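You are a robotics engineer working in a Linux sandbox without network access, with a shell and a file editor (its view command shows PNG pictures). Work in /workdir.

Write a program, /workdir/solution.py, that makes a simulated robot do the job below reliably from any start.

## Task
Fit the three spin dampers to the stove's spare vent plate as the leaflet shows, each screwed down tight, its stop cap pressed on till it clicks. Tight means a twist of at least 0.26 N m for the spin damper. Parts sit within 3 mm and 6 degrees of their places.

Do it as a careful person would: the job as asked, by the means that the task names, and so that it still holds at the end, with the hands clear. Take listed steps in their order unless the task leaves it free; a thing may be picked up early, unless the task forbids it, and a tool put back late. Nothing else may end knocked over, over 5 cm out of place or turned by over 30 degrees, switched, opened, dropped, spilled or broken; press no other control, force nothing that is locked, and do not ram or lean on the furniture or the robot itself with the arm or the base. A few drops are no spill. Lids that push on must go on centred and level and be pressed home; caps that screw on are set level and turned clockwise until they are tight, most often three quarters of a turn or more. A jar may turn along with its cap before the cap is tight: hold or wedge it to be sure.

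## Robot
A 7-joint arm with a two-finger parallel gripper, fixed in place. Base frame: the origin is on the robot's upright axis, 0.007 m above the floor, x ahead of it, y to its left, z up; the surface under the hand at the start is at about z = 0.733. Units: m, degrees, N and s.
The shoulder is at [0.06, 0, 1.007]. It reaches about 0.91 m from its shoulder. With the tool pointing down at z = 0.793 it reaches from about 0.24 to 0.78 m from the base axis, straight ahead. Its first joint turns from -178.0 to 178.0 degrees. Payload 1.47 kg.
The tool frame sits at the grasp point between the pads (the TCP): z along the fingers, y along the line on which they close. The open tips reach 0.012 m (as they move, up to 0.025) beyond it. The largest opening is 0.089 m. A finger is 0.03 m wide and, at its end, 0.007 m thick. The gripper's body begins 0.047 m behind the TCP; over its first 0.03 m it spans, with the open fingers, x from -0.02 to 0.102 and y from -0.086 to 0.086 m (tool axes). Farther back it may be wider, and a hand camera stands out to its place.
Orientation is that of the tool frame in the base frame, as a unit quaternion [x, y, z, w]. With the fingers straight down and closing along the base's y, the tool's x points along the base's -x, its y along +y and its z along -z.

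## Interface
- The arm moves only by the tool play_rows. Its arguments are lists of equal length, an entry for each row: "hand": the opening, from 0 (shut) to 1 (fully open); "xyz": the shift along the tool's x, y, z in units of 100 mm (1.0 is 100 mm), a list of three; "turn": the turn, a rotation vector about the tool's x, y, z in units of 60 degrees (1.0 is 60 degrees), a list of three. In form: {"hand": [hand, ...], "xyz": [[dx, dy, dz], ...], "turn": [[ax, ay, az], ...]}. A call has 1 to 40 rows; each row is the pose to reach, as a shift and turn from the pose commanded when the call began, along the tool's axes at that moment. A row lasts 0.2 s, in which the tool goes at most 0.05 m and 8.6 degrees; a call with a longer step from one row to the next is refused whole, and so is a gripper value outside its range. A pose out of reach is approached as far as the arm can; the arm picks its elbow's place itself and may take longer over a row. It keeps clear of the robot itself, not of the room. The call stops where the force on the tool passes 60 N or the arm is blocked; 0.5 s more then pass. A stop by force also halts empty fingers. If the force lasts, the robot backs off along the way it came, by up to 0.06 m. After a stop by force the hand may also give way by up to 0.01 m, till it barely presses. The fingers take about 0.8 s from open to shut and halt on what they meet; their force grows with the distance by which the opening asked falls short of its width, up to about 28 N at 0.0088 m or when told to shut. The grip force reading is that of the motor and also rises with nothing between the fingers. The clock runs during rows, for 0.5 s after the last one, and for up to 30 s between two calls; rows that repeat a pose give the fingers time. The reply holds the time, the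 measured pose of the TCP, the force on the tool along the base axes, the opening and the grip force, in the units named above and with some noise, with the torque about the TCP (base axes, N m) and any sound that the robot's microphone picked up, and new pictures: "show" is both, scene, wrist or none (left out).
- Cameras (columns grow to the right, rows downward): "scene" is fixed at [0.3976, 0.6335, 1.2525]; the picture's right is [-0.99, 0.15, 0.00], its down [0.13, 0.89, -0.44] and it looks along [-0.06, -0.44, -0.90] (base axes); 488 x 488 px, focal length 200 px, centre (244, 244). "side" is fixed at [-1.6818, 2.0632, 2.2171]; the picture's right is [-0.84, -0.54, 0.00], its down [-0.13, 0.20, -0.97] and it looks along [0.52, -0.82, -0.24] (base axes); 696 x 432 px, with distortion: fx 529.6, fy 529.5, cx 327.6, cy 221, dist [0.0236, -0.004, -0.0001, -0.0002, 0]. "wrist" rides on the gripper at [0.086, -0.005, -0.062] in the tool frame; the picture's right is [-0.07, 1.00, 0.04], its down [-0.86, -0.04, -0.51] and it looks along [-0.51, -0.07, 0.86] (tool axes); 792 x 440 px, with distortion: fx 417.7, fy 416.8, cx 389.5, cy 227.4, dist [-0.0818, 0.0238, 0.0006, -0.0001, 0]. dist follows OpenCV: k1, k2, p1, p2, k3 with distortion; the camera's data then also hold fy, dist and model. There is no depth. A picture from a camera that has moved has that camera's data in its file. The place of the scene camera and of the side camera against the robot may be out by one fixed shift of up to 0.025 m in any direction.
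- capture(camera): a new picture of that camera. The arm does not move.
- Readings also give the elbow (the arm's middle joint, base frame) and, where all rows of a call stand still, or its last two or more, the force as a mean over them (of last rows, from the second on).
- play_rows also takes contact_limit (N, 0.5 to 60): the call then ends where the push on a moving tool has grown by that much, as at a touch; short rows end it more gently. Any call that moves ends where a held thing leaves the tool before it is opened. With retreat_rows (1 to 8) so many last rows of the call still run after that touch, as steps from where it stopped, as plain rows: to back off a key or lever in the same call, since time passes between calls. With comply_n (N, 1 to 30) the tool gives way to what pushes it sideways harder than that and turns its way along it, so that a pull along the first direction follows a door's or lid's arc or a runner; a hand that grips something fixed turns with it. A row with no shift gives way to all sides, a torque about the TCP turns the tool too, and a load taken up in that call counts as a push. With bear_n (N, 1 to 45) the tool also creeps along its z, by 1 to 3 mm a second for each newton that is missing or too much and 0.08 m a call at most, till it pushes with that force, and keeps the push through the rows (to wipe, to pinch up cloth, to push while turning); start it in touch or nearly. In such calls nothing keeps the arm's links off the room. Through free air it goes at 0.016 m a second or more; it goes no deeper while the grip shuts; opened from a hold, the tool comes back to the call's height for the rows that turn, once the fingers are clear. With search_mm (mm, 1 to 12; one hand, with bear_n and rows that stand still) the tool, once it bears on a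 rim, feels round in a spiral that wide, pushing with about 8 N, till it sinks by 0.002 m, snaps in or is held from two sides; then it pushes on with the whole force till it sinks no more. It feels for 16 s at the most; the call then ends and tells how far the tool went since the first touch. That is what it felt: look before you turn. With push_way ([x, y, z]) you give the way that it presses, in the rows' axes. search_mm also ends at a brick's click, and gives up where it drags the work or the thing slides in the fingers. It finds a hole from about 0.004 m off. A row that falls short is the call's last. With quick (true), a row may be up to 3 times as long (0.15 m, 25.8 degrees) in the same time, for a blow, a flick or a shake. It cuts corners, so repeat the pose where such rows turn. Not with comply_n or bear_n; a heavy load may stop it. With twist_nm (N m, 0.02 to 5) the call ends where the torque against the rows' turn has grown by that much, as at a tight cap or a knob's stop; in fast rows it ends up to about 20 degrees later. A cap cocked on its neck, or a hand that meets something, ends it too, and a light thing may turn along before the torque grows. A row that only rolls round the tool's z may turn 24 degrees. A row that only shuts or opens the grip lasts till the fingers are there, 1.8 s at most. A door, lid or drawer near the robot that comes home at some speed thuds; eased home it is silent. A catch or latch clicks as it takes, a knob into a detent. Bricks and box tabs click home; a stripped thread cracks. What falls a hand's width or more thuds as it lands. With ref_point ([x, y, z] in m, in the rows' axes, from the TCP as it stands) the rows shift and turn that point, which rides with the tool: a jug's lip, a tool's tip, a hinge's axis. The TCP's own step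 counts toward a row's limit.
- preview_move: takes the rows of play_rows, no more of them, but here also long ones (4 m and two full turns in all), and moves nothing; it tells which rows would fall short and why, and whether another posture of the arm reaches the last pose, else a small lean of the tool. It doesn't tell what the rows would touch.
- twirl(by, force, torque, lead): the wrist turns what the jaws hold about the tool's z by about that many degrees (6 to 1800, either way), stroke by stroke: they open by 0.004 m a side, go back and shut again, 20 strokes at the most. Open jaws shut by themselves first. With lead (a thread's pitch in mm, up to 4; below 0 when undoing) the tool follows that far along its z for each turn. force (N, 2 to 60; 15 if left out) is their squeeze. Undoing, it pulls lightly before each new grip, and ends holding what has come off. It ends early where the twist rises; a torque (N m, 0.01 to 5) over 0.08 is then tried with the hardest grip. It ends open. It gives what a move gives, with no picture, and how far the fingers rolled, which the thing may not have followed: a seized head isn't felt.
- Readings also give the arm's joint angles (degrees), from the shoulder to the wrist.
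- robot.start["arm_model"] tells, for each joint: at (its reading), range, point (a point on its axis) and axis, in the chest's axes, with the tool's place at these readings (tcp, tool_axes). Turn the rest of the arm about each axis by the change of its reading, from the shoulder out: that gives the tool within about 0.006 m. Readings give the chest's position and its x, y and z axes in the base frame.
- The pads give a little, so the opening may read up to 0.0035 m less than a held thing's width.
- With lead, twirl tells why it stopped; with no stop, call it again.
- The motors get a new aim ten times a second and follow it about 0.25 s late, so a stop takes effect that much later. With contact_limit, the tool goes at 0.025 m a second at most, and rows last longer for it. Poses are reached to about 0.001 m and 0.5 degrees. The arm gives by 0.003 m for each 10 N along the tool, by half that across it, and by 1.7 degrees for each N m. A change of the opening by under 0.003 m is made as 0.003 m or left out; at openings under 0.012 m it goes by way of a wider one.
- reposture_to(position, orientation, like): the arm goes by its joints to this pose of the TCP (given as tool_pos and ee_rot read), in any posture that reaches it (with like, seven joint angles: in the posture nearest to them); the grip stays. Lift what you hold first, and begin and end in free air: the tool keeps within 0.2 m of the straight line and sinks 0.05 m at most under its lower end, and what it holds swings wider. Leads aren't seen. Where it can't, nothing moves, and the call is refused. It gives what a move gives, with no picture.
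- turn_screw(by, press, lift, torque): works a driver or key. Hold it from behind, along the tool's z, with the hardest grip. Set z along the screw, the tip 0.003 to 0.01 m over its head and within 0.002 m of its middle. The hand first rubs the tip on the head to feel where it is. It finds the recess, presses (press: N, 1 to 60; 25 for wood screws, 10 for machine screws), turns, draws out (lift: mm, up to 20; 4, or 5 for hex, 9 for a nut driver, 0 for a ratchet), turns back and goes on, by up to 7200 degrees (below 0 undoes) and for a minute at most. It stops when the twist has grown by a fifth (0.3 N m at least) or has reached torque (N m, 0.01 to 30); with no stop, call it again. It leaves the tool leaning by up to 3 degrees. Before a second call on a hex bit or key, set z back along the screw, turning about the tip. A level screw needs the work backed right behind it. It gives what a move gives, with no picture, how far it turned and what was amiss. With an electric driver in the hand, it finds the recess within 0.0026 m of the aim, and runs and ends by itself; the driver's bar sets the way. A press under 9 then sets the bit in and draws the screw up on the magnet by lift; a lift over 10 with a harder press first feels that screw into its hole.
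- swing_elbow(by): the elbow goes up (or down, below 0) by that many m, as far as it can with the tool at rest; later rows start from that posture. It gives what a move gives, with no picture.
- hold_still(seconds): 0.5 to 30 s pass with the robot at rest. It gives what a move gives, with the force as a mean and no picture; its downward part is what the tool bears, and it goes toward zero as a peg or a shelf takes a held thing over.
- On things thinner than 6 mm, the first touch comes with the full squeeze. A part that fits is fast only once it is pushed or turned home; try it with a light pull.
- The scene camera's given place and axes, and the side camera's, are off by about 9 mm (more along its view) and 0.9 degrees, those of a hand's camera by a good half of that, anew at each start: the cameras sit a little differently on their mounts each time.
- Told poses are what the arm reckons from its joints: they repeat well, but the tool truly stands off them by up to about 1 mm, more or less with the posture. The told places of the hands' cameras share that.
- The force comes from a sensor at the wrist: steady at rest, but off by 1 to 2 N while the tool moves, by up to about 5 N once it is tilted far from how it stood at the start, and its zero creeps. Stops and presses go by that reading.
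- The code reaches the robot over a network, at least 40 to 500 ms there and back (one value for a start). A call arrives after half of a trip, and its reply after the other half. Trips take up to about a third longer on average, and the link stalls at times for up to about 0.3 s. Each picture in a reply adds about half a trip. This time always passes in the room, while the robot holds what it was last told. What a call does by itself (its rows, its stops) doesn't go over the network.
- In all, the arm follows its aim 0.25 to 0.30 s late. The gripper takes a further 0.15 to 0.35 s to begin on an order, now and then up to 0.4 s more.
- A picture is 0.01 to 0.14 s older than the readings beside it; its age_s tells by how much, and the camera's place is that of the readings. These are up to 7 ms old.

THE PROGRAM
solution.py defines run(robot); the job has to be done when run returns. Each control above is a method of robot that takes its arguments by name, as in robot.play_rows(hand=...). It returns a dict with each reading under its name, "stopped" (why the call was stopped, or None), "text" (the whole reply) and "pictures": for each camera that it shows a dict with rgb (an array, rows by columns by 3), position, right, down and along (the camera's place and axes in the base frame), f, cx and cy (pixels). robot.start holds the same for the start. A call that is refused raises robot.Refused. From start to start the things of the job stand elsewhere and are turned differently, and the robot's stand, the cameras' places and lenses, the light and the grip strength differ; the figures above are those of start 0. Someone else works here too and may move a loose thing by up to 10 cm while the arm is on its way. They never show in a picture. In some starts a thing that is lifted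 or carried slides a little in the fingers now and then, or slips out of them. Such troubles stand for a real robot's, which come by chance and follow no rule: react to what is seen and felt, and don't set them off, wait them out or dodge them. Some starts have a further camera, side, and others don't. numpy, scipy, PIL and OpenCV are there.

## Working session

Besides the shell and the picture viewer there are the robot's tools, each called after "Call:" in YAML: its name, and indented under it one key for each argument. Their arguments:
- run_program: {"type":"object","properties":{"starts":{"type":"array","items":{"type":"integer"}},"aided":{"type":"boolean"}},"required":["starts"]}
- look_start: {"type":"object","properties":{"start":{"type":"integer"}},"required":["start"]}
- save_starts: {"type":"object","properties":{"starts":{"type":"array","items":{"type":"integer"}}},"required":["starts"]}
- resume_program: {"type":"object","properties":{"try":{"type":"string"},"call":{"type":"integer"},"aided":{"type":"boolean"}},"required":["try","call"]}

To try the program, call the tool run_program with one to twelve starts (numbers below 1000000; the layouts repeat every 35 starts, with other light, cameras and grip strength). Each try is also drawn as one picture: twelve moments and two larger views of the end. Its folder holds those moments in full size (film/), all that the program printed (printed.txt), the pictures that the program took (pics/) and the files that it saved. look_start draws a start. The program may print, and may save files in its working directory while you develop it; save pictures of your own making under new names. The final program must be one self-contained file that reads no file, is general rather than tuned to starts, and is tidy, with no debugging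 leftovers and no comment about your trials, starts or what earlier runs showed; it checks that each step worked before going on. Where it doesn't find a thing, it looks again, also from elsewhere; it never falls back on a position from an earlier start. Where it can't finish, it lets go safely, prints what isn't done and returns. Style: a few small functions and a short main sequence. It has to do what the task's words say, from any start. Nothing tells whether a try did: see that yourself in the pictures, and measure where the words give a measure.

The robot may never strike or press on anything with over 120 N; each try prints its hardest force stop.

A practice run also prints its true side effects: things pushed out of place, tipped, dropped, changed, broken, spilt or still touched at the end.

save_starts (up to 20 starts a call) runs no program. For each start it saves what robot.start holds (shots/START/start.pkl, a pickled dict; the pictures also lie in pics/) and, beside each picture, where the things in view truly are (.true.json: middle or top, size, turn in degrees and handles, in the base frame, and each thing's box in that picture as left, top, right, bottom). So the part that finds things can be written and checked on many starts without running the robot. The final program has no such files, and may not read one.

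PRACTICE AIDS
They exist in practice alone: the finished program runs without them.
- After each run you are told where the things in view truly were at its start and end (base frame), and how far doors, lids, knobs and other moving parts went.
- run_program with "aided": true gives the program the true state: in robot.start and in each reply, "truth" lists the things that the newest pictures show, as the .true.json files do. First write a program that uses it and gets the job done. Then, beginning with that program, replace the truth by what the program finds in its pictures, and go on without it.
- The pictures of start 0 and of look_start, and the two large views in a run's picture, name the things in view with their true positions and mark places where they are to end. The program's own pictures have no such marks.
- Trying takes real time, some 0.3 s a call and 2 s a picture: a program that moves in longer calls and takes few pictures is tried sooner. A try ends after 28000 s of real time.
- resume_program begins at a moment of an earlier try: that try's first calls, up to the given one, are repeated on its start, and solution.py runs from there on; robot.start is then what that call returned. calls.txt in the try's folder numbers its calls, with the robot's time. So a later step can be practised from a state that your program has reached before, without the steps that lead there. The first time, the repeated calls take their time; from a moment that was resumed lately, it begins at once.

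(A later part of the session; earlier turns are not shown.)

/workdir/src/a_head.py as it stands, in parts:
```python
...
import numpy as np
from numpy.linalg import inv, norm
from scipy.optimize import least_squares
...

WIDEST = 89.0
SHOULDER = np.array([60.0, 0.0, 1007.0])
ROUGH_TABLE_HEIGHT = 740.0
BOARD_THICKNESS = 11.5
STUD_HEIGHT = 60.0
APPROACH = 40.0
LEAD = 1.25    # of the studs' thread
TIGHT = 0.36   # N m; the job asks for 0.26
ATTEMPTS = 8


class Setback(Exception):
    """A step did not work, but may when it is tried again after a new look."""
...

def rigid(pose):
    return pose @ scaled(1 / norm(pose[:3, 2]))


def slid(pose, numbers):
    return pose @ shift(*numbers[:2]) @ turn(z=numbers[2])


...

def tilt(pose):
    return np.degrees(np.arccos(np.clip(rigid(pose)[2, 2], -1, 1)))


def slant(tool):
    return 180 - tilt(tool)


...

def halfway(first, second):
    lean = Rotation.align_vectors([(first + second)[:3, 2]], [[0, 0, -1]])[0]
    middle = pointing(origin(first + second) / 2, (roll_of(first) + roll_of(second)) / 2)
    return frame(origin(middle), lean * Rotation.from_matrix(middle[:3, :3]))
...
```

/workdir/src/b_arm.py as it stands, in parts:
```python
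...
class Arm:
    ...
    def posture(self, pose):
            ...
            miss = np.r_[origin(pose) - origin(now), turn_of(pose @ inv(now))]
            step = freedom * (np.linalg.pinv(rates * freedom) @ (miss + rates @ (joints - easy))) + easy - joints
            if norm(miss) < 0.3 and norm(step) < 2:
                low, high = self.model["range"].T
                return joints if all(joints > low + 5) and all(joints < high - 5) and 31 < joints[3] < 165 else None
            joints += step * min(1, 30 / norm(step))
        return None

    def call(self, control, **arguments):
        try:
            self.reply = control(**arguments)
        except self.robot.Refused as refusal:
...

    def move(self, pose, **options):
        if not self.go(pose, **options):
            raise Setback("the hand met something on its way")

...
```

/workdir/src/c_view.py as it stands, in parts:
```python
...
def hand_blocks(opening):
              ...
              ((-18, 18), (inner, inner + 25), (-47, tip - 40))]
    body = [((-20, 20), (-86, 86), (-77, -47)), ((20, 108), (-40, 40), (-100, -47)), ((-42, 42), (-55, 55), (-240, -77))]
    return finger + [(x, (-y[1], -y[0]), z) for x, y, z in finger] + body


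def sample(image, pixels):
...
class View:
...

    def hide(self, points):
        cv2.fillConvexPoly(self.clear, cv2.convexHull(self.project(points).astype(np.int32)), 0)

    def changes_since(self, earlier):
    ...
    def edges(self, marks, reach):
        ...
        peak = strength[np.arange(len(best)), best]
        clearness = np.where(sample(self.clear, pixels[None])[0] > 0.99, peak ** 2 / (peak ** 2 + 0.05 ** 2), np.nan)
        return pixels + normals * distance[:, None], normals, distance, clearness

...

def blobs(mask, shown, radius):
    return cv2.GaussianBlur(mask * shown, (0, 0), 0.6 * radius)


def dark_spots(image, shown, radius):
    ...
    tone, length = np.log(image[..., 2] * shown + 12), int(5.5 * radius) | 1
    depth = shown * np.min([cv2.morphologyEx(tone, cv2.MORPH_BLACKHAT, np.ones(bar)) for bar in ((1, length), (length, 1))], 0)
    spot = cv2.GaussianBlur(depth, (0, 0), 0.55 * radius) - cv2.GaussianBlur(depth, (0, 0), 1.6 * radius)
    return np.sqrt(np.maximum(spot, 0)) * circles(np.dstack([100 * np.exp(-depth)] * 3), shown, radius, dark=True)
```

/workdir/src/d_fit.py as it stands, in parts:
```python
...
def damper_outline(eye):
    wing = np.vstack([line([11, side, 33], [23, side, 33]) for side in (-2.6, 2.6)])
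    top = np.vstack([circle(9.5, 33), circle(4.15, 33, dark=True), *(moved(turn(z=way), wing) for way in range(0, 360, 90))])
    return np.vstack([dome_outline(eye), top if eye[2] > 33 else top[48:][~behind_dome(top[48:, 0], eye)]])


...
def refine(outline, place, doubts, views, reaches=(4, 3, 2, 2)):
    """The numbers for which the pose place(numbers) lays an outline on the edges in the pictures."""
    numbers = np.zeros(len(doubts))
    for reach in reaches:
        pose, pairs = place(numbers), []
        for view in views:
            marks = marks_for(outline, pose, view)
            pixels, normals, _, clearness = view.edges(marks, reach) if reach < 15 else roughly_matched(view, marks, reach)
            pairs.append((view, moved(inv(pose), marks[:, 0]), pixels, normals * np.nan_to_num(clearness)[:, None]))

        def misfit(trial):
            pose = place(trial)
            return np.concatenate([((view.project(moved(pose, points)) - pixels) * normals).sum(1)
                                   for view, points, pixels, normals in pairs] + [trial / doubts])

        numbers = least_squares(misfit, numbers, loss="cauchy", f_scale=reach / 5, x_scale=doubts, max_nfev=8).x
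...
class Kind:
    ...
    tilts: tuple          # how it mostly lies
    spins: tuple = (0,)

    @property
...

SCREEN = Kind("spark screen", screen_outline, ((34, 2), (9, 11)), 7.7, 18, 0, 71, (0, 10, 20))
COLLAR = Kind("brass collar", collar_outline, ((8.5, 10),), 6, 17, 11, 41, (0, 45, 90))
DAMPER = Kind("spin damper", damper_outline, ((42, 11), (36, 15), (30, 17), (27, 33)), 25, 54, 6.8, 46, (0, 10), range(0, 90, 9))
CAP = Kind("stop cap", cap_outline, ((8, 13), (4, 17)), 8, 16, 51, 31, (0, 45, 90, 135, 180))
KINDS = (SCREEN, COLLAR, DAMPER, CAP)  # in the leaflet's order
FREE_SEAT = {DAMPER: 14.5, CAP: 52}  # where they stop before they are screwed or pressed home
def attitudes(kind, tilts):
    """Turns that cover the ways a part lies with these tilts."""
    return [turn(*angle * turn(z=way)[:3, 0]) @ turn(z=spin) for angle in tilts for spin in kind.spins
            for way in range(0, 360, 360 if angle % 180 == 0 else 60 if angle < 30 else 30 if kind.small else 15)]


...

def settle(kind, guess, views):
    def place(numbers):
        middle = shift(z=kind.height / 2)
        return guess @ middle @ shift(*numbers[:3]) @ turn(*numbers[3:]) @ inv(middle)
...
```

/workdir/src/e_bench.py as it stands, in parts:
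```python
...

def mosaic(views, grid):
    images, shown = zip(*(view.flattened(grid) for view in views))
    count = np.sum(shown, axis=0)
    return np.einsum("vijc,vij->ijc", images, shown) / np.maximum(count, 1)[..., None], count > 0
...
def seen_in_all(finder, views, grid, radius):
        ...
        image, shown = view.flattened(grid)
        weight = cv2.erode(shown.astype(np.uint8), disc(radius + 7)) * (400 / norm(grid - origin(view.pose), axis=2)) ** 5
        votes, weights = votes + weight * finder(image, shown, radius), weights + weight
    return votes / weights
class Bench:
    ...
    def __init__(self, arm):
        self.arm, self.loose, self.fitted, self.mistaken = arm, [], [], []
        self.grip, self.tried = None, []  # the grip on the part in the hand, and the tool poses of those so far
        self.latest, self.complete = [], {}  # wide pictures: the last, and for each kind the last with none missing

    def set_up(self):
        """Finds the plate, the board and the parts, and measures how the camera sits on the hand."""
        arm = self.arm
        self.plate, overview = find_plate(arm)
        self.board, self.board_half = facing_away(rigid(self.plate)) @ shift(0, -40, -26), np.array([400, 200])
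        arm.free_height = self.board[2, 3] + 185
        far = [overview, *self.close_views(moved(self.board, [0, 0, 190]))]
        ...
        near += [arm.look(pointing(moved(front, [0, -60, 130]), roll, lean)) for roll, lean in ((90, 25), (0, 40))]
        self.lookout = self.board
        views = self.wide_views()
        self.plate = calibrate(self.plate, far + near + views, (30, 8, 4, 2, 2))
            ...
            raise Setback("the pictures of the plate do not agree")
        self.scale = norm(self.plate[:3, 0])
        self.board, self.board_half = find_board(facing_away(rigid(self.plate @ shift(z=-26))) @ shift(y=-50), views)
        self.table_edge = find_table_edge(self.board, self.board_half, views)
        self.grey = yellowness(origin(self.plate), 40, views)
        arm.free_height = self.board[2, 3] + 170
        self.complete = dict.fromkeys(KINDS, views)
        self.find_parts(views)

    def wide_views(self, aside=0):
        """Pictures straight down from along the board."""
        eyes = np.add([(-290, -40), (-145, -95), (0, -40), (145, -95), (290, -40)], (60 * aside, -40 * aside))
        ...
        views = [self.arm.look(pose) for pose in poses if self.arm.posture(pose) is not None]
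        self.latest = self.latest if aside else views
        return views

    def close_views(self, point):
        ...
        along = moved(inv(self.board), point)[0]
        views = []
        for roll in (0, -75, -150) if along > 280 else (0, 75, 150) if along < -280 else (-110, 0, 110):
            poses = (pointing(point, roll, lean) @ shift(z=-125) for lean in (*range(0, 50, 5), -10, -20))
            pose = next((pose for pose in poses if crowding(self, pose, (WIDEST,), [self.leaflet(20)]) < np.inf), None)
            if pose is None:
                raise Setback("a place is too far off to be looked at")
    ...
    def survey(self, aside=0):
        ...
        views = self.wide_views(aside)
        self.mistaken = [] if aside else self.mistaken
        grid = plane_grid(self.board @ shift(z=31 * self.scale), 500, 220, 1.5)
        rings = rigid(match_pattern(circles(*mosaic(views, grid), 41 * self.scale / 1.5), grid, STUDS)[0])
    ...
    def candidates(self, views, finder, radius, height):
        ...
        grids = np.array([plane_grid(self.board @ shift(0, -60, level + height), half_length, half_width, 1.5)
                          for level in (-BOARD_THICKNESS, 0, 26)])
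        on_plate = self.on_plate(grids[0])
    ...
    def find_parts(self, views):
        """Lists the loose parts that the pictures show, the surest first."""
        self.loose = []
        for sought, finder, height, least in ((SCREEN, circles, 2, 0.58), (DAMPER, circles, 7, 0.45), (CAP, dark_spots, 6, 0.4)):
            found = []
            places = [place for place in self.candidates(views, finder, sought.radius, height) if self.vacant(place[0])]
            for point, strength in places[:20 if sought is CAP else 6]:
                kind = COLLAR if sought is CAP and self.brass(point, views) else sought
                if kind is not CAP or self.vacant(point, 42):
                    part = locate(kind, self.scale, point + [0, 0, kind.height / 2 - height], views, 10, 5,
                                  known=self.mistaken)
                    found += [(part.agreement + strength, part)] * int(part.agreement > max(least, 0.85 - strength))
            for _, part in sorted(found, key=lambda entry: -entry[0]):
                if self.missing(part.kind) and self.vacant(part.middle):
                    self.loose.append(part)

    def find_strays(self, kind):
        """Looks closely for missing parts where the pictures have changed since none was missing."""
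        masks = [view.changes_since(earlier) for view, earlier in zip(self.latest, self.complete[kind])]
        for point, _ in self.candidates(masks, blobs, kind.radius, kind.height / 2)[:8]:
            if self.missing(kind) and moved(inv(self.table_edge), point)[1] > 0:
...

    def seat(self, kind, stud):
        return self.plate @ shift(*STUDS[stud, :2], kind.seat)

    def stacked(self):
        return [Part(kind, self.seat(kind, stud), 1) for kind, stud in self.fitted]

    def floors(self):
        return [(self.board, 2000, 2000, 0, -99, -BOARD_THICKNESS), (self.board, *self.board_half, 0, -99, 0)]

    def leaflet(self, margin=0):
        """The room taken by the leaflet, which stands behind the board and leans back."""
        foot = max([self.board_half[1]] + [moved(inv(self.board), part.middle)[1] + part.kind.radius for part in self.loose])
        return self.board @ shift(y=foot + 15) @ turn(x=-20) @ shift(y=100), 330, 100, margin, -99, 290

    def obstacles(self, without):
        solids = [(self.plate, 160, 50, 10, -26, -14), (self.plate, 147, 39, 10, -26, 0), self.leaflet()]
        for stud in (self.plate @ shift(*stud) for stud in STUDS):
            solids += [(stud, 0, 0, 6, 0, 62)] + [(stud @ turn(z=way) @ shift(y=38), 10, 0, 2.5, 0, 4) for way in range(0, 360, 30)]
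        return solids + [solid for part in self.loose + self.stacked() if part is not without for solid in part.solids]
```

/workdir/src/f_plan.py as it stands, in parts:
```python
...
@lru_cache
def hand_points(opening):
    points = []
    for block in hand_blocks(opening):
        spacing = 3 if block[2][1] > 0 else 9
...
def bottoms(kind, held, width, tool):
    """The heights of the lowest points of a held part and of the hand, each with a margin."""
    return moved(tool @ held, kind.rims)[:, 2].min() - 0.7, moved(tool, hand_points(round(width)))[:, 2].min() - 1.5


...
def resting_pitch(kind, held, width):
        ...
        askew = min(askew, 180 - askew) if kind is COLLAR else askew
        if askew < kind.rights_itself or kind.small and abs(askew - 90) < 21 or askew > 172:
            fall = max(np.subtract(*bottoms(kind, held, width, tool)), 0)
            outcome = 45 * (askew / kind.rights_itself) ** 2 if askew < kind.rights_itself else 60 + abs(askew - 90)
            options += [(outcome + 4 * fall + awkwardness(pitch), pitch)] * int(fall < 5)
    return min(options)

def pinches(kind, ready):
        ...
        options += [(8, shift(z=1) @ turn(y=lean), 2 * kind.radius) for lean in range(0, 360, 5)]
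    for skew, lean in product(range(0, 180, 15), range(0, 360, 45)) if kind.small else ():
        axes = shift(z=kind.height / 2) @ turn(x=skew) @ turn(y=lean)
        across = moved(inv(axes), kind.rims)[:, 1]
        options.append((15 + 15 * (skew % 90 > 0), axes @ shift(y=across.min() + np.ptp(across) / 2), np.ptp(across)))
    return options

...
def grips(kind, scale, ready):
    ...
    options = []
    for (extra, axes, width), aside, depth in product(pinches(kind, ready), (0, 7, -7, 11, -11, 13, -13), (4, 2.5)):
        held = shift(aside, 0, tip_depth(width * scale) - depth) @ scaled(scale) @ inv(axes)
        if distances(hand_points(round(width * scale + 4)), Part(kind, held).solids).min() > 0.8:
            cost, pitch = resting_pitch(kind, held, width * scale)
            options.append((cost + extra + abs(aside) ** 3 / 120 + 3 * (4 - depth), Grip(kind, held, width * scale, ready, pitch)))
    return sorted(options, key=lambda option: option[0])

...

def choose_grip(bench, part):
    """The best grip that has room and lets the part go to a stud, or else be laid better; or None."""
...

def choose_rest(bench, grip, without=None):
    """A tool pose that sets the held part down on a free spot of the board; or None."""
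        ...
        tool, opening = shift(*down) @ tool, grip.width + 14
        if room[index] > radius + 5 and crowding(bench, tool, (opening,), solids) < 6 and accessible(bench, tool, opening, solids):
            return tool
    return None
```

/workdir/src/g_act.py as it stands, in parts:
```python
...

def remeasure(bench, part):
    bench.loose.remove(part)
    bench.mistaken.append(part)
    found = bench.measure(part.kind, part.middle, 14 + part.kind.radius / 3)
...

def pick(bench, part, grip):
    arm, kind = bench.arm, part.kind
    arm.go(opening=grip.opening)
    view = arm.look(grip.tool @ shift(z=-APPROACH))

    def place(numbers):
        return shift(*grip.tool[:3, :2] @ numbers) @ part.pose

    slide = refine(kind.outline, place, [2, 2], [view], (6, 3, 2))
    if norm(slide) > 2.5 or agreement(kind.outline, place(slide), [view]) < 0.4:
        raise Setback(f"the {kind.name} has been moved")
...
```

View /workdir/runs/022_start53/film.png

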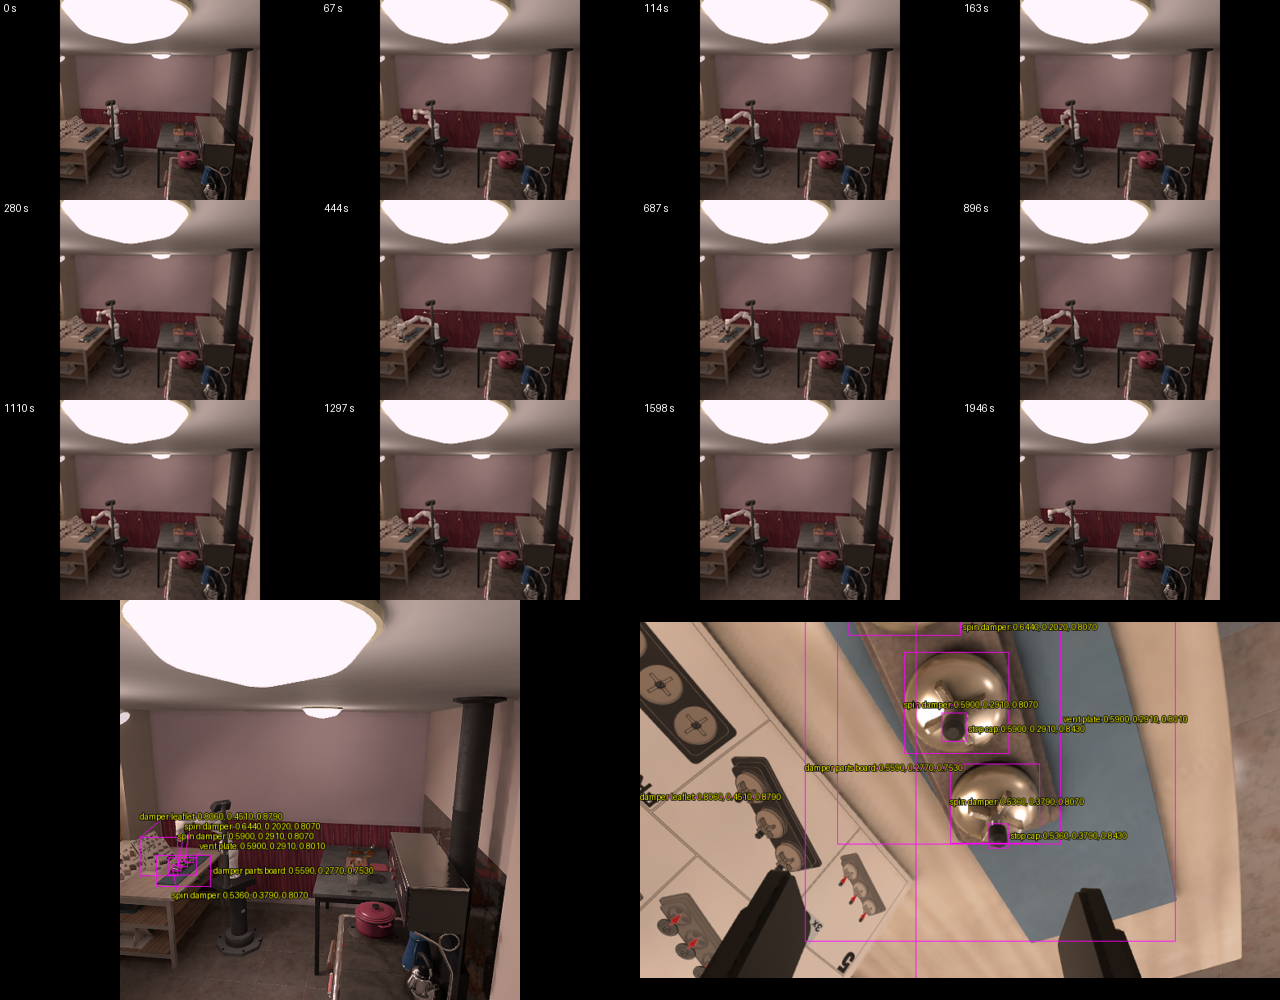

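```bash
cd /workdir && python lg.py 022 52 236 250 q; for s in 53 55 57; do grep "<seen_on cap" runs/022_start$s/log.txt | cut -c1-120; done
```

```text
238 <follow_plate 0.171
238 plate [518.3 330.9 772.6] s 0.974 mount [6.4 -2.1 -5.4] [([0.518, 0.331, 0.789], -50.0)]
238 . damper@[385.9 525.8 762.] t1 q0.70 err[0.9 0.8 -1.] tt0
238 . damper@[290.7 656.8 757.] t9 q0.73 err[-0.3 0.8 -1.] tt10
238 . damper@[186.3 486.3 759.] t13 q0.74 err[-0.7 0.3 -1.] tt13
238 . collar@[478.2 238. 752.4] t1 q0.93 err[1.2 -0. 0.4] tt0
238 . collar@[439.6 290.5 752.2] t1 q0.91 err[0.6 -0.5 0.2] tt0
238 . cap@[507.5 84.2 744.3] t1 q0.82 err[0.5 -0.8 0.3] tt0
238 . cap@[480.3 155.3 756.1] t1 q0.82 err[0.3 -0.7 1.1] tt0
238 . cap@[395.5 197. 743.3] t90 q0.82 err[0.5 -0. 0.3] tt90
238 >seen_on brass collar 1
245 <follow_plate 0.346
245 best collar@[582.6 253.2 791.] t18 q0.44
245 <seen_on None
245 >measure brass collar [478.2 238. 752.4] 16.833
 710 1620  <seen_on cap@[535.1 378.8 843.6] t0 q0.74 err[ 0.1 -0.2 -0.4] tt0
 725 1653  <seen_on cap@[535.5 379.1 842.8] t1 q0.71 err[-0.5  0.1 -0.2] tt0
 757 1711  <seen_on cap@[644.3 202.  843.9] t1 q0.73 err[-0.7  0.  -0.1] tt0
 772 1743  <seen_on cap@[644.2 201.9 842.8] t1 q0.75 err[ 0.2 -0.1 -0.2] tt0
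 854 1910  <seen_on cap@[590.1 290.4 844. ] t1 q0.74 err[ 0.1 -0.6 -0. ] tt0
 869 1943  <seen_on cap@[589.7 290.5 842.5] t1 q0.74 err[-0.3 -0.5 -0.5] tt0
 836 1896  <seen_on cap@[488.8 529.2 837.8] t2 q0.69 err[-0.2  0.2 -1.2] tt0
 855 1940  <seen_on cap@[487.6 528.2 837.1] t2 q0.68 err[-0.4  0.2  0.1] tt0
 887 1999  <seen_on cap@[652.3 382.1 838.2] t1 q0.71 err[ 0.3  0.1 -0.8] tt0
 905 2041  <seen_on cap@[652.4 382.  837.2] t1 q0.70 err[-0.6 -0.   0.2] tt0
 937 2100  <seen_on cap@[570.  455.4 838.2] t1 q0.69 err[ 0.   0.4 -0.8] tt0
 956 2144  <seen_on cap@[570.1 455.2 837.2] t0 q0.67 err[0.1 0.2 0.2] tt0
 806 1716  <seen_on cap@[397.5 451.9 849.9] t1 q0.77 err[ 0.5 -0.1 -0.1] tt0
 826 1761  <seen_on cap@[397.  451.  848.6] t1 q0.76 err[ 1.  -1.   0.6] tt0
 858 1819  <seen_on cap@[564.9 305.8 850.2] t1 q0.76 err[ 0.9 -1.2  0.2] tt0
 877 1861  <seen_on cap@[564.6 305.6 848.8] t1 q0.77 err[ 0.6 -1.4  0.8] tt0
 909 1917  <seen_on cap@[481.  378.6 849.8] t1 q0.76 err[ 1.  -0.4 -0.2] tt0
 929 1962  <seen_on cap@[480.7 378.4 848.5] t0 q0.74 err[ 0.7 -0.6  0.5] tt0
```

```bash
cd /workdir && cp -r src src_022 && ./mk.sh final && awk 'length>115' solution.py | wc -l; awk 'length>120' solution.py | wc -l; awk 'length>100' solution.py | wc -l; python -m pyflakes solution.py; python -m pycodestyle --version; python -m black --version; python --version; sed -n 1,12p runs/022_start53/calls.txt | cut -c1-250; cat runs/022_start53/printed.txt; cat ed.py; grep -h "<twist" runs/022_start5[35]/log.txt | awk '{printf "%s ", $4}'
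```

```text
1308 solution.py
29
15
120
Python 3.13.15
1 0.1 s capture
2 4.4 s reposture_to
3 4.7 s capture
4 8.0 s reposture_to
5 8.3 s capture
6 11.6 s reposture_to
7 11.8 s capture
8 15.1 s reposture_to
9 15.3 s capture
10 20.9 s reposture_to
11 22.1 s play_rows
12 22.4 s capture
fitted 12 []
def sub(f,a,b):
    import glob
    f=glob.glob('/workdir/src/'+f+'_*.py')[0] if len(f)==1 else f
    s=open(f).read(); assert s.count(a)==1,(f,a,s.count(a)); open(f,'w').write(s.replace(a,b))
0.000 0.543 0.005 0.837 0.015 0.490 0.020 0.600 0.020 0.757 0.022 0.563 
python3.13: No module named pyflakes
python3.13: No module named pycodestyle
python3.13: No module named black
```

```bash
cd /workdir && grep -h "<twist" runs/0{19,22}_start*/log.txt | awk '$4>0.2{printf "%.2f ", $4}' | tr ' ' '\n' | sort | tr '\n' ' '; echo; grep -h "heard" runs/0{16,17,19,22}_start*/log.txt | sed 's/.*heard: *//' | cut -c1-14 | awk '{print $1}' | sort | uniq -c
python - <<'E'
import re,glob
for p in ['runs/022_start53','runs/022_start55','runs/022_start35']:
    on=False;o=[]
    for l in open(p+'/log.txt'):
        if '>tighten' in l: on=True;o=[]
        elif '<tighten' in l: on=False;print(p[-7:],len(o),' '.join(o))
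        elif on and 'Tz' in l: o.append(re.search(r'Tz (\S+)',l).group(1).replace('0.','.'))
        elif on and '<twist' in l: o.append('['+l.split()[-1]+']')
E
```

```text
0.27 0.32 0.32 0.33 0.33 0.34 0.34 0.34 0.34 0.35 0.35 0.35 0.35 0.35 0.35 0.35 0.35 0.35 0.36 0.36 0.36 0.36 0.36 0.36 0.36 0.36 0.37 0.37 0.37 0.37 0.37 0.37 0.37 0.38 0.38 0.38 0.39 0.39 0.40 0.40 0.41 0.42 0.42 0.42 0.42 0.43 0.43 0.44 0.45 0.45 0.45 0.47 0.48 0.48 0.49 0.51 0.53 0.53 0.54 0.54 0.56 0.56 0.60 0.71 0.72 0.73 0.76 0.77 0.81 0.81 0.84 0.84 0.87 
     57 snap
      7 thud
start53 22 .13 .13 .13 .14 .16 .16 .19 .18 .19 .19 .19 .22 .21 .21 .2 .2 .21 .21 .22 .19 .57 [0.543]
start53 24 .14 .16 .11 .16 .15 .14 .18 .18 .19 .2 .2 .18 .19 .23 .23 .23 .24 .24 .22 .24 .25 .36 .86 [0.837]
start53 20 .14 .15 .15 .18 .18 .17 .18 .17 .18 .2 .19 .2 .19 .2 .2 .21 .19 .19 .5 [0.490]
start55 29 .16 .17 .12 .13 .2 .21 .19 .23 .23 .26 .25 .27 .23 .25 .26 .31 .32 .33 .34 .35 .34 .33 .35 .35 .34 .34 .32 .6 [0.600]
start55 31 .14 .13 .16 .16 .16 .19 .18 .21 .2 .22 .24 .24 .25 .27 .27 .29 .3 .31 .3 .33 .34 .32 .34 .32 .34 .34 .34 .34 .33 .76 [0.757]
start55 31 .14 .14 .15 .16 .17 .19 .2 .21 .22 .22 .23 .22 .26 .27 .26 .28 .29 .31 .3 .32 .34 .35 .36 .35 .35 .33 .36 .36 .32 .6 [0.563]
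start35 28 .17 .2 .2 .21 .22 .24 .26 .26 .27 .28 .3 .3 .33 .32 .34 .34 .36 .37 .38 .38 .38 .37 .38 .36 .37 .38 .84 [0.873]
start35 19 .22 .22 .23 .24 .25 .28 .29 .3 .3 .33 .34 .35 .35 .34 .38 .38 .39 .41 [0.400]
start35 27 .21 .24 .25 .25 .28 .29 .3 .31 .31 .32 .33 .34 .36 .35 .38 .4 .4 .4 .41 .41 .41 .42 [0.403] .41 .4 .54 [0.477]
```

```bash
cd /workdir && cat > t_twist.py <<'E'
import re,glob,sys
import numpy as np
for p in sum([sorted(glob.glob(f'runs/{r}_start*')) for r in sys.argv[1:]],[]):
    on=False;o=[];res=[];after=False
    for l in open(p+'/log.txt'):
        if '>tighten' in l: on=True;o=[];last=None
        elif '<tighten' in l:
            on=False;after=True
            res.append('n%d plat %.2f last %s [%s]%s'%(len(o),np.median(o[-6:-1]) if len(o)>2 else 0,' '.join('%.2f'%x for x in o[-2:]),last,'' if 'False' not in l and 'None' not in l else ' NO'))
        elif on and 'Tz' in l: o.append(float(re.search(r'Tz (\S+)',l).group(1)))
        elif on and '<twist' in l: last=l.split()[-1][:4]
        elif after and '<follow_plate' in l: res[-1]+=' slid '+l.split()[-1][:3]; after=False
    print(p[5:].replace('_start','/'),' | '.join(res).replace('0.','.'))
E
python t_twist.py 017 019 022
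```

```text
017/1 n28 plat .33 last .33 .50 [.51] slid .5 | n28 plat .37 last .37 .75 [.71] slid .6 | n31 plat .35 last .34 .53 [.50] slid .3
017/15 n26 plat .30 last .31 .58 [.56] slid .4 | n28 plat .26 last .26 .59 [.56] slid .6 | n25 plat .24 last .33 .55 [.53] slid .8
017/24 n23 plat .36 last .37 .39 [.36] slid .4 | n26 plat .33 last .33 .52 [.52] slid .8 | n26 plat .34 last .35 .48 [.47] slid .6
017/33 n25 plat .23 last .19 .40 [.39] slid .5 | n25 plat .26 last .26 .50 [.55] slid .4 | n24 plat .27 last .27 .40 [.44] slid 1.2
017/8 
017/9 
019/1 n28 plat .34 last .34 .82 [.81] slid .5 | n31 plat .38 last .38 .67 [.70] slid 1.1 | n31 plat .35 last .35 .52 [.56] slid .7
019/12 n26 plat .37 last .39 .39 [.36] slid .8 | n32 plat .40 last .40 .78 [.81] slid .5 | n22 plat .33 last .38 .39 [.37] slid .6
019/33 n24 plat .26 last .35 .79 [.77] slid .8 | n24 plat .25 last .24 .43 [.41] slid .8 | n25 plat .27 last .25 .72 [.73] slid .5
019/5 n21 plat .38 last .39 .39 [.37] slid .6 | n31 plat .36 last .37 .43 [.43] slid .7 | n27 plat .37 last .35 .83 [.84] slid .7
019/8 n16 plat .21 last .36 .43 [.42] slid .6 | n25 plat .28 last .33 .45 [.42] slid .8 | n22 plat .23 last .23 .40 [.40] slid .7
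019/9 n24 plat .22 last .32 .54 [.53] slid .2 | n25 plat .24 last .27 .52 [.50] slid .4 | n28 plat .25 last .35 .48 [.47] slid .9
022/35 n27 plat .37 last .38 .84 [.87] slid .4 | n18 plat .38 last .39 .41 [.40] slid .7 | n25 plat .41 last .40 .54 [.47] slid .6
022/38 n20 plat .15 last .15 .45 [.45] slid .4 | n21 plat .17 last .16 .46 [.44] slid .3 | n21 plat .17 last .22 .44 [.45] slid .6
022/42 n30 plat .34 last .34 .38 [.37] slid .7 | n26 plat .31 last .32 .47 [.45] slid .1 | n28 plat .27 last .35 .45 [.43] slid .5
022/51 n23 plat .21 last .22 .51 [.53] slid .4 | n22 plat .22 last .23 .76 [.72] slid .5 | n19 plat .12 last .11 .38 [.36] slid .7
022/52 n22 plat .38 last .40 .41 [.39] slid .8 | n20 plat .35 last .36 .39 [.38] slid .5 | n21 plat .34 last .37 .38 [.36] slid .8
022/53 n21 plat .21 last .19 .57 [.54] slid .2 | n23 plat .24 last .36 .86 [.83] slid .4 | n19 plat .20 last .19 .50 [.49] slid .6
022/55 n28 plat .34 last .32 .60 [.60] slid .8 | n30 plat .34 last .33 .76 [.75] slid .1 | n30 plat .35 last .32 .60 [.56] slid .4
022/57 n26 plat .28 last .28 .51 [.42] slid .9 | n26 plat .20 last .17 .54 [.53] slid .8 | n26 plat .25 last .26 .43 [.47] slid .9
```

```bash
cd /workdir && python - <<'E'
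from ed import sub
# ---- head
sub('a','''def rigid(pose):
''','''def rigid(pose):
    """The pose without its scale."""
''')
sub('a','''def slid(pose, numbers):
''','''def slid(pose, numbers):
    """The pose moved in its own plane, by x, y and an angle."""
''')
sub('a','''def tilt(pose):
''','''def tilt(pose):
    """How far a part is from upright."""
''')
sub('a','''def slant(tool):
''','''def slant(tool):
    """How far the tool is from pointing straight down."""
''')
sub('a','''def halfway(first, second):
''','''def halfway(first, second):
    """A tool pose between two others, by a roll that the wrist's range allows."""
''')
sub('a','''WIDEST = 89.0
SHOULDER = np.array([60.0, 0.0, 1007.0])
ROUGH_TABLE_HEIGHT = 740.0
BOARD_THICKNESS = 11.5
STUD_HEIGHT = 60.0
APPROACH = 40.0
LEAD = 1.25    # of the studs' thread
TIGHT = 0.36   # N m; the job asks for 0.26
ATTEMPTS = 8
''','''SHOULDER = np.array([60.0, 0.0, 1007.0])
WIDEST = 89.0               # opening of the fingers
ROUGH_TABLE_HEIGHT = 740.0  # only for the first look round
BOARD_THICKNESS = 11.5
PLATE_HEIGHT = 26.0         # of the vents over the board
STUD_HEIGHT = 60.0          # over the vents
LEAD = 1.25                 # of the studs' thread
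APPROACH = 40.0             # the last straight way to a grip
TIGHT = 0.36                # N m; the job asks for 0.26
ATTEMPTS = 8                # at each step
''')
# ---- arm
sub('b','''            step = freedom * (np.linalg.pinv(rates * freedom) @ (miss + rates @ (joints - easy))) + easy - joints
            if norm(miss) < 0.3 and norm(step) < 2:
                low, high = self.model["range"].T
                return joints if all(joints > low + 5) and all(joints < high - 5) and 31 < joints[3] < 165 else None
''','''            step = easy - joints + freedom * (pinv(rates * freedom) @ (miss + rates @ (joints - easy)))
            if norm(miss) < 0.3 and norm(step) < 2:
                low, high = self.model["range"].T
                in_range = all(joints > low + 5) and all(joints < high - 5) and 31 < joints[3] < 165
                return joints if in_range else None
''')
sub('a','import inv, norm','import inv, norm, pinv')
sub('d','np.linalg.pinv(','pinv(')
sub('b','''    def call(self, control, **arguments):
''','''    def call(self, control, **arguments):
        """Runs one of the robot's controls, keeps its reply and counts the clicks heard."""
''')
sub('b','''    def move(self, pose, **options):
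''','''    def move(self, pose, **options):
        """Like go, where nothing should be in the way."""
''')
# ---- view
sub('c','''    body = [((-20, 20), (-86, 86), (-77, -47)), ((20, 108), (-40, 40), (-100, -47)), ((-42, 42), (-55, 55), (-240, -77))]
''','''    body = [((-20, 20), (-86, 86), (-77, -47)),
            ((20, 108), (-40, 40), (-100, -47)),
            ((-42, 42), (-55, 55), (-240, -77))]
''')
sub('c','''    def hide(self, points):
''','''    def hide(self, points):
        """Leaves out of all fits the part of the picture that these points span."""
''')
sub('c','''        clearness = np.where(sample(self.clear, pixels[None])[0] > 0.99, peak ** 2 / (peak ** 2 + 0.05 ** 2), np.nan)
''','''        shown = sample(self.clear, pixels[None])[0] > 0.99
        clearness = np.where(shown, peak ** 2 / (peak ** 2 + 0.05 ** 2), np.nan)
''')
sub('c','''def blobs(mask, shown, radius):
''','''def blobs(mask, shown, radius):
    """How much of a patch of that radius is set in a mask round each pixel."""
''')
sub('c','''    depth = shown * np.min([cv2.morphologyEx(tone, cv2.MORPH_BLACKHAT, np.ones(bar)) for bar in ((1, length), (length, 1))], 0)
''','''    bars = np.ones((1, length)), np.ones((length, 1))
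    depth = shown * np.min([cv2.morphologyEx(tone, cv2.MORPH_BLACKHAT, bar) for bar in bars], 0)
''')
# ---- fit
sub('d','''    top = np.vstack([circle(9.5, 33), circle(4.15, 33, dark=True), *(moved(turn(z=way), wing) for way in range(0, 360, 90))])
    return np.vstack([dome_outline(eye), top if eye[2] > 33 else top[48:][~behind_dome(top[48:, 0], eye)]])
''','''    wings = np.vstack([moved(turn(z=way), wing) for way in range(0, 360, 90)])
    if eye[2] > 33:
        return np.vstack([dome_outline(eye), circle(9.5, 33), circle(4.15, 33, dark=True), wings])
    return np.vstack([dome_outline(eye), wings[~behind_dome(wings[:, 0], eye)]])
''')
sub('d','''    """The numbers for which the pose place(numbers) lays an outline on the edges in the pictures."""
    numbers = np.zeros(len(doubts))
    for reach in reaches:
        pose, pairs = place(numbers), []
        for view in views:
            marks = marks_for(outline, pose, view)
            pixels, normals, _, clearness = view.edges(marks, reach) if reach < 15 else roughly_matched(view, marks, reach)
            pairs.append((view, moved(inv(pose), marks[:, 0]), pixels, normals * np.nan_to_num(clearness)[:, None]))
''','''    """The numbers for which the pose place(numbers) lays an outline on the edges in the pictures.

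    Doubts tell how large each number may be; reaches, how many pixels off an edge is sought in each round.
    """
    numbers = np.zeros(len(doubts))
    for reach in reaches:
        pose, pairs = place(numbers), []
        find_edges = View.edges if reach < 15 else roughly_matched
        for view in views:
            marks = marks_for(outline, pose, view)
            pixels, normals, _, clearness = find_edges(view, marks, reach)
            weighted = normals * np.nan_to_num(clearness)[:, None]
            pairs.append((view, moved(inv(pose), marks[:, 0]), pixels, weighted))
''')
sub('d','''SCREEN = Kind("spark screen", screen_outline, ((34, 2), (9, 11)), 7.7, 18, 0, 71, (0, 10, 20))
COLLAR = Kind("brass collar", collar_outline, ((8.5, 10),), 6, 17, 11, 41, (0, 45, 90))
DAMPER = Kind("spin damper", damper_outline, ((42, 11), (36, 15), (30, 17), (27, 33)), 25, 54, 6.8, 46, (0, 10), range(0, 90, 9))
CAP = Kind("stop cap", cap_outline, ((8, 13), (4, 17)), 8, 16, 51, 31, (0, 45, 90, 135, 180))
''','''SCREEN = Kind("spark screen", screen_outline, body=((34, 2), (9, 11)),
              hold=7.7, width=18, seat=0, rights_itself=71, tilts=(0, 10, 20))
COLLAR = Kind("brass collar", collar_outline, body=((8.5, 10),),
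              hold=6, width=17, seat=11, rights_itself=41, tilts=(0, 45, 90))
DAMPER = Kind("spin damper", damper_outline, body=((42, 11), (36, 15), (30, 17), (27, 33)),
              hold=25, width=54, seat=6.8, rights_itself=46, tilts=(0, 10), spins=range(0, 90, 9))
CAP = Kind("stop cap", cap_outline, body=((8, 13), (4, 17)),
           hold=8, width=16, seat=51, rights_itself=31, tilts=(0, 45, 90, 135, 180))
''')
sub('d','''    spins: tuple = (0,)
''','''    spins: tuple = (0,)   # turns about its axis at which it looks different
''')
sub('d','''    return [turn(*angle * turn(z=way)[:3, 0]) @ turn(z=spin) for angle in tilts for spin in kind.spins
            for way in range(0, 360, 360 if angle % 180 == 0 else 60 if angle < 30 else 30 if kind.small else 15)]
''','''    for angle, spin in product(tilts, kind.spins):
        spacing = 60 if angle < 30 else 30 if kind.small else 15
        for way in range(0, 360, spacing) if angle % 180 else [0]:
            yield turn(*angle * turn(z=way)[:3, 0]) @ turn(z=spin)
''')
sub('d','''def settle(kind, guess, views):
''','''def settle(kind, guess, views):
    """The part at the pose near a guess that fits the pictures best."""
''')
# ---- bench
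sub('e','''def mosaic(views, grid):
''','''def mosaic(views, grid):
    """The mean of the pictures on a grid of points, and which of them any picture shows."""
''')
sub('e','''        weight = cv2.erode(shown.astype(np.uint8), disc(radius + 7)) * (400 / norm(grid - origin(view.pose), axis=2)) ** 5
''','''        nearness = 400 / norm(grid - origin(view.pose), axis=2)
        weight = cv2.erode(shown.astype(np.uint8), disc(radius + 7)) * nearness ** 5
''')
sub('e','''        self.arm, self.loose, self.fitted, self.mistaken = arm, [], [], []
        self.grip, self.tried = None, []  # the grip on the part in the hand, and the tool poses of those so far
        self.latest, self.complete = [], {}  # wide pictures: the last, and for each kind the last with none missing

    def set_up(self):
        """Finds the plate, the board and the parts, and measures how the camera sits on the hand."""
        arm = self.arm
        self.plate, overview = find_plate(arm)
        self.board, self.board_half = facing_away(rigid(self.plate)) @ shift(0, -40, -26), np.array([400, 200])
''','''        self.arm = arm
        self.loose = []     # the parts that lie about
        self.fitted = []    # (kind, stud) of those that are done
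        self.mistaken = []  # finds that a close look did not bear out
        self.grip = None    # on the part in the hand
        self.tried = []     # the tool poses of the grips that have failed since the last good one
        self.latest = []    # the last wide pictures
        self.complete = {}  # for each kind, the last wide pictures in which none was missing

    def set_up(self):
        """Finds the plate, the board, the table's edge and the parts."""
        views = self.measure_plate()
        self.scale = norm(self.plate[:3, 0])
        plane = facing_away(rigid(self.plate @ shift(z=-PLATE_HEIGHT))) @ shift(y=-50)
        self.board, self.board_half = find_board(plane, views)
        self.table_edge = find_table_edge(self.board, self.board_half, views)
        self.grey = yellowness(origin(self.plate), 40, views)
        self.arm.free_height = self.board[2, 3] + 170
        self.complete = dict.fromkeys(KINDS, views)
        self.find_parts(views)

    def measure_plate(self):
        """Measures the plate, and how the camera sits on the hand, from far and near; gives wide pictures."""
        arm = self.arm
        self.plate, overview = find_plate(arm)
        self.board = self.lookout = facing_away(rigid(self.plate)) @ shift(0, -40, -PLATE_HEIGHT)
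        self.board_half = np.array([400, 200])
''')
sub('e','''        self.lookout = self.board
''','')
sub('e','''        self.scale = norm(self.plate[:3, 0])
        self.board, self.board_half = find_board(facing_away(rigid(self.plate @ shift(z=-26))) @ shift(y=-50), views)
        self.table_edge = find_table_edge(self.board, self.board_half, views)
        self.grey = yellowness(origin(self.plate), 40, views)
        arm.free_height = self.board[2, 3] + 170
        self.complete = dict.fromkeys(KINDS, views)
        self.find_parts(views)
''','''        return views
''')
sub('e','''        self.latest = self.latest if aside else views
''','''        if not views:
            raise Setback("the board is too far off to be looked at")
        if not aside:
            self.latest = views
''')
sub('e','''"""Pictures straight down from along the board."""''','''"""Pictures straight down from along the board; with aside 1 or -1, from other places than usual."""''')
sub('e','''        views = []
        for roll in (0, -75, -150) if along > 280 else (0, 75, 150) if along < -280 else (-110, 0, 110):
            poses = (pointing(point, roll, lean) @ shift(z=-125) for lean in (*range(0, 50, 5), -10, -20))
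            pose = next((pose for pose in poses if crowding(self, pose, (WIDEST,), [self.leaflet(20)]) < np.inf), None)
''','''        rolls = (-110, 0, 110) if abs(along) <= 280 else -np.sign(along) * np.array([0, 75, 150])
        views, solids = [], [self.leaflet(20)]
        for roll in rolls:
            poses = (pointing(point, roll, lean) @ shift(z=-125) for lean in (*range(0, 50, 5), -10, -20))
            pose = next((pose for pose in poses if crowding(self, pose, (WIDEST,), solids) < np.inf), None)
''')
sub('e','''        self.mistaken = [] if aside else self.mistaken
''','''        if aside:
            self.mistaken = []
''')
sub('e','(-BOARD_THICKNESS, 0, 26)','(-BOARD_THICKNESS, 0, PLATE_HEIGHT)')
sub('e','''        self.loose = []
        for sought, finder, height, least in ((SCREEN, circles, 2, 0.58), (DAMPER, circles, 7, 0.45), (CAP, dark_spots, 6, 0.4)):
            found = []
            places = [place for place in self.candidates(views, finder, sought.radius, height) if self.vacant(place[0])]
            for point, strength in places[:20 if sought is CAP else 6]:
                kind = COLLAR if sought is CAP and self.brass(point, views) else sought
                if kind is not CAP or self.vacant(point, 42):
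                    part = locate(kind, self.scale, point + [0, 0, kind.height / 2 - height], views, 10, 5,
                                  known=self.mistaken)
                    found += [(part.agreement + strength, part)] * int(part.agreement > max(least, 0.85 - strength))
            for _, part in sorted(found, key=lambda entry: -entry[0]):
                if self.missing(part.kind) and self.vacant(part.middle):
                    self.loose.append(part)
''','''        self.loose = []
        for search in ((SCREEN, circles, 2, 0.58), (DAMPER, circles, 7, 0.45), (CAP, dark_spots, 6, 0.4)):
            for _, part in sorted(self.sightings(views, *search), key=lambda entry: -entry[0]):
                if self.missing(part.kind) and self.vacant(part.middle):
                    self.loose.append(part)

    def sightings(self, views, sought, finder, height, least):
        """Parts where a finder responds, each with how sure it is. Caps and collars are sought as one."""
        places = self.candidates(views, finder, sought.radius, height)
        places = [(point, strength) for point, strength in places if self.vacant(point)]
        for point, strength in places[:20 if sought.small else 6]:
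            kind = COLLAR if sought.small and self.brass(point, views) else sought
            if kind is not CAP or self.vacant(point, 42):
                middle = point + [0, 0, kind.height / 2 - height]
                part = locate(kind, self.scale, middle, views, 10, trials=5, known=self.mistaken)
                if part.agreement > max(least, 0.85 - strength):
                    yield part.agreement + strength, part
''')
sub('e','''    def seat(self, kind, stud):
''','''    def seat(self, kind, stud):
        """The pose of a part of this kind when it is fitted on the stud."""
''')
sub('e','''Part(kind, self.seat(kind, stud), 1)''','''Part(kind, self.seat(kind, stud))''')
sub('e','''    def floors(self):
''','''    def floors(self):
        """The table and the board as solids."""
''')
sub('e','''        foot = max([self.board_half[1]] + [moved(inv(self.board), part.middle)[1] + part.kind.radius for part in self.loose])
''','''        backs = [moved(inv(self.board), part.middle)[1] + part.kind.radius for part in self.loose]
        foot = max([self.board_half[1], *backs])
''')
sub('e','''        solids = [(self.plate, 160, 50, 10, -26, -14), (self.plate, 147, 39, 10, -26, 0), self.leaflet()]
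        for stud in (self.plate @ shift(*stud) for stud in STUDS):
            solids += [(stud, 0, 0, 6, 0, 62)] + [(stud @ turn(z=way) @ shift(y=38), 10, 0, 2.5, 0, 4) for way in range(0, 360, 30)]
        return solids + [solid for part in self.loose + self.stacked() if part is not without for solid in part.solids]
''','''        """As solids: the plate with its studs and rings, the leaflet, and all parts but one."""
        solids = [(self.plate, 160, 50, 10, -PLATE_HEIGHT, -14), (self.plate, 147, 39, 10, -PLATE_HEIGHT, 0)]
        for stud in (self.plate @ shift(*stud) for stud in STUDS):
            solids.append((stud, 0, 0, 6, 0, STUD_HEIGHT + 2))
            solids += [(stud @ turn(z=way) @ shift(y=38), 10, 0, 2.5, 0, 4) for way in range(0, 360, 30)]
        parts = [part for part in self.loose + self.stacked() if part is not without]
        return solids + [self.leaflet()] + [solid for part in parts for solid in part.solids]
''')
# ---- plan
sub('f','''    return moved(tool @ held, kind.rims)[:, 2].min() - 0.7, moved(tool, hand_points(round(width)))[:, 2].min() - 1.5
''','''    part, hand = moved(tool @ held, kind.rims), moved(tool, hand_points(round(width)))
    return part[:, 2].min() - 0.7, hand[:, 2].min() - 1.5
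''')
sub('f','''def hand_points(opening):
''','''def hand_points(opening):
    """Points on the hand's surface in the tool frame, closest together on the finger tips."""
''')
sub('f','''        if askew < kind.rights_itself or kind.small and abs(askew - 90) < 21 or askew > 172:
            fall = max(np.subtract(*bottoms(kind, held, width, tool)), 0)
            outcome = 45 * (askew / kind.rights_itself) ** 2 if askew < kind.rights_itself else 60 + abs(askew - 90)
            options += [(outcome + 4 * fall + awkwardness(pitch), pitch)] * int(fall < 5)
''','''        stands = askew < kind.rights_itself
        if stands or kind.small and abs(askew - 90) < 21 or askew > 172:
            fall = max(np.subtract(*bottoms(kind, held, width, tool)), 0)
            outcome = 45 * (askew / kind.rights_itself) ** 2 if stands else 60 + abs(askew - 90)
            if fall < 5:
                options.append((outcome + 4 * fall + awkwardness(pitch), pitch))
''')
sub('f','''    for skew, lean in product(range(0, 180, 15), range(0, 360, 45)) if kind.small else ():
        axes = shift(z=kind.height / 2) @ turn(x=skew) @ turn(y=lean)
        across = moved(inv(axes), kind.rims)[:, 1]
        options.append((15 + 15 * (skew % 90 > 0), axes @ shift(y=across.min() + np.ptp(across) / 2), np.ptp(across)))
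''','''    if kind.small:
        for skew, lean in product(range(0, 180, 15), range(0, 360, 45)):
            axes = shift(z=kind.height / 2) @ turn(x=skew) @ turn(y=lean)
            across = moved(inv(axes), kind.rims)[:, 1]
            width = np.ptp(across)
            options.append((30 if skew % 90 else 15, axes @ shift(y=across.min() + width / 2), width))
''')
sub('f','''    for (extra, axes, width), aside, depth in product(pinches(kind, ready), (0, 7, -7, 11, -11, 13, -13), (4, 2.5)):
''','''    asides, depths = (0, 7, -7, 11, -11, 13, -13), (4, 2.5)
    for (extra, axes, width), aside, depth in product(pinches(kind, ready), asides, depths):
''')
sub('f','''            options.append((cost + extra + abs(aside) ** 3 / 120 + 3 * (4 - depth), Grip(kind, held, width * scale, ready, pitch)))
''','''            cost = cost + extra + abs(aside) ** 3 / 120 + 3 * (4 - depth)
            options.append((cost, Grip(kind, held, width * scale, ready, pitch)))
''')
s=open('src/f_plan.py').read()
a=s.index('def choose_grip'); b=s.index('def choose_rest')
s=s[:a]+'''def choose_grip(bench, part, ready):
    """The best grip that has room, to take the part to a stud (ready) or to lay it better; or None."""
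    solids, least, best = bench.obstacles(without=part), np.inf, None
    winged = part.kind is DAMPER
    pose = part.pose if winged else part.pose @ turn(z=heading(-part.pose[2, :2]))
    yaws, steepest = range(0, 360, 90 if winged else 15), 45 if ready and not winged else 70
    for (basic, grip), yaw, room in product(grips(part.kind, bench.scale, ready), yaws, (14, 7)):
        if basic >= least - 3:
            break
        tool = pose @ turn(z=yaw) @ inv(grip.held)
        cost = basic + awkwardness(slant(tool)) + abs(roll_of(tool)) / 60 + (14 - room) / 2
        if slant(tool) > steepest or cost > least - 3:
            continue
        grip = replace(grip, tool=tool, opening=grip.width + room)
        cost += crowding(bench, tool, (grip.opening, grip.width), solids) + 8 * failures_like(bench, tool)
        if (cost < least - 0.5 and accessible(bench, tool @ shift(z=-APPROACH), grip.opening, solids)
                and (ready or choose_rest(bench, grip, without=part) is not None)):
            least, best = cost, grip
    return best


def failures_like(bench, tool):
    """How many grips with about this pose of the tool have just failed."""
    return sum(norm(origin(tool - old)) < 9 and abs(tool[:3, 1] @ old[:3, 1]) > 0.85 for old in bench.tried)


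'''+s[b:]
open('src/f_plan.py','w').write(s)
sub('f','''        if room[index] > radius + 5 and crowding(bench, tool, (opening,), solids) < 6 and accessible(bench, tool, opening, solids):
''','''        if (room[index] > radius + 5 and crowding(bench, tool, (opening,), solids) < 6
                and accessible(bench, tool, opening, solids)):
''')
# ---- act
sub('g','''        grip = choose_grip(bench, part)
''','''        grip = choose_grip(bench, part, ready=True) or choose_grip(bench, part, ready=False)
''')
sub('g','''def remeasure(bench, part):
''','''def remeasure(bench, part):
    """Replaces a listed part by what a close look shows; if that shows none, it counts as mistaken."""
''')
sub('g','''def pick(bench, part, grip):
    arm, kind = bench.arm, part.kind
    arm.go(opening=grip.opening)
    view = arm.look(grip.tool @ shift(z=-APPROACH))

    def place(numbers):
        return shift(*grip.tool[:3, :2] @ numbers) @ part.pose

    slide = refine(kind.outline, place, [2, 2], [view], (6, 3, 2))
    if norm(slide) > 2.5 or agreement(kind.outline, place(slide), [view]) < 0.4:
''','''def still_there(part, view, tool):
    """Whether a picture shows the part where it was measured."""
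    def place(numbers):
        return shift(*tool[:3, :2] @ numbers) @ part.pose

    slide = refine(part.kind.outline, place, [2, 2], [view], (6, 3, 2))
    return norm(slide) < 2.5 and agreement(part.kind.outline, place(slide), [view]) > 0.4


def pick(bench, part, grip):
    """Takes a last look at a part, grips it and lifts it."""
    arm, kind = bench.arm, part.kind
    arm.go(opening=grip.opening)
    if not still_there(part, arm.look(grip.tool @ shift(z=-APPROACH)), grip.tool):
''')
sub('g','''"""Puts the part in the hand on a free spot of the board; gives it as it should now lie."""''','''"""Puts the part in the hand down with the tool at a given pose, or else on a free spot of the board."""''')
sub('g','''    part = Part(grip.kind, arm.pose @ grip.held)
    bench.loose.append(part)
    let_go(bench)
    return part
''','''    bench.loose.append(Part(grip.kind, arm.pose @ grip.held))
    let_go(bench)
''')
sub('g','''def twist(arm, readings=3):
''','''def twist(arm, readings=3):
    """The torque about the vertical, as a mean of readings at rest."""
''')
sub('g','''    """Turns on in small steps, and tells whether the twist came up to tight."""
''','''    """Turns on in small steps till the twist jumps at the thread's end; gives that twist, or None."""
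''')
sub('g','''        if felt[-1] > TIGHT and twist(arm) - slack > TIGHT:
            return True
    return False
''','''        at_end = felt[-1] > np.median(felt[-8:]) + 0.08 or min(felt[-15:]) > TIGHT
        if at_end and felt[-1] > TIGHT and (held := twist(arm) - slack) > TIGHT:
            return held
    return None
''')
sub('g','''        if snug and tighten(arm, slack):
''','''        if snug and (held := tighten(arm, slack)):
            bench.twists[stud] = held
''')
sub('e','''        self.mistaken = []  # finds''','''        self.twists = {}    # for each stud, what its damper was tightened to
        self.mistaken = []  # finds''')
sub('g','''        screw_down(bench, part, stud) if kind is DAMPER else press_cap(bench, stud)
''','''        if kind is DAMPER:
            screw_down(bench, part, stud)
        else:
            press_cap(bench, stud)
''')
sub('g','''        studs = [stud for stud in studs
                 if persist(bench, partial(fit, bench, kind, stud), f"one stud's {kind.name} and all that goes over it")]
    with suppress(Setback):
        bench.arm.rise(bench.arm.free_height + 80)
''','''        what = f"one stud's {kind.name} and all that goes over it"
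        studs = [stud for stud in studs if persist(bench, partial(fit, bench, kind, stud), what)]
    with suppress(Setback):
        bench.arm.rise(bench.arm.free_height + 80)
    for stud in studs:
        print(f"Done: damper {stud + 1} is tight at {bench.twists[stud]:.2f} N m, and its stop cap has clicked on.")
''')
E
./mk.sh final; awk 'length>115{print FILENAME": "FNR": "length}' src/[a-w]_*.py
```

```text
1392 solution.py
src/e_bench.py: 215: 121
src/e_bench.py: 294: 116
src/g_act.py: 276: 116
```

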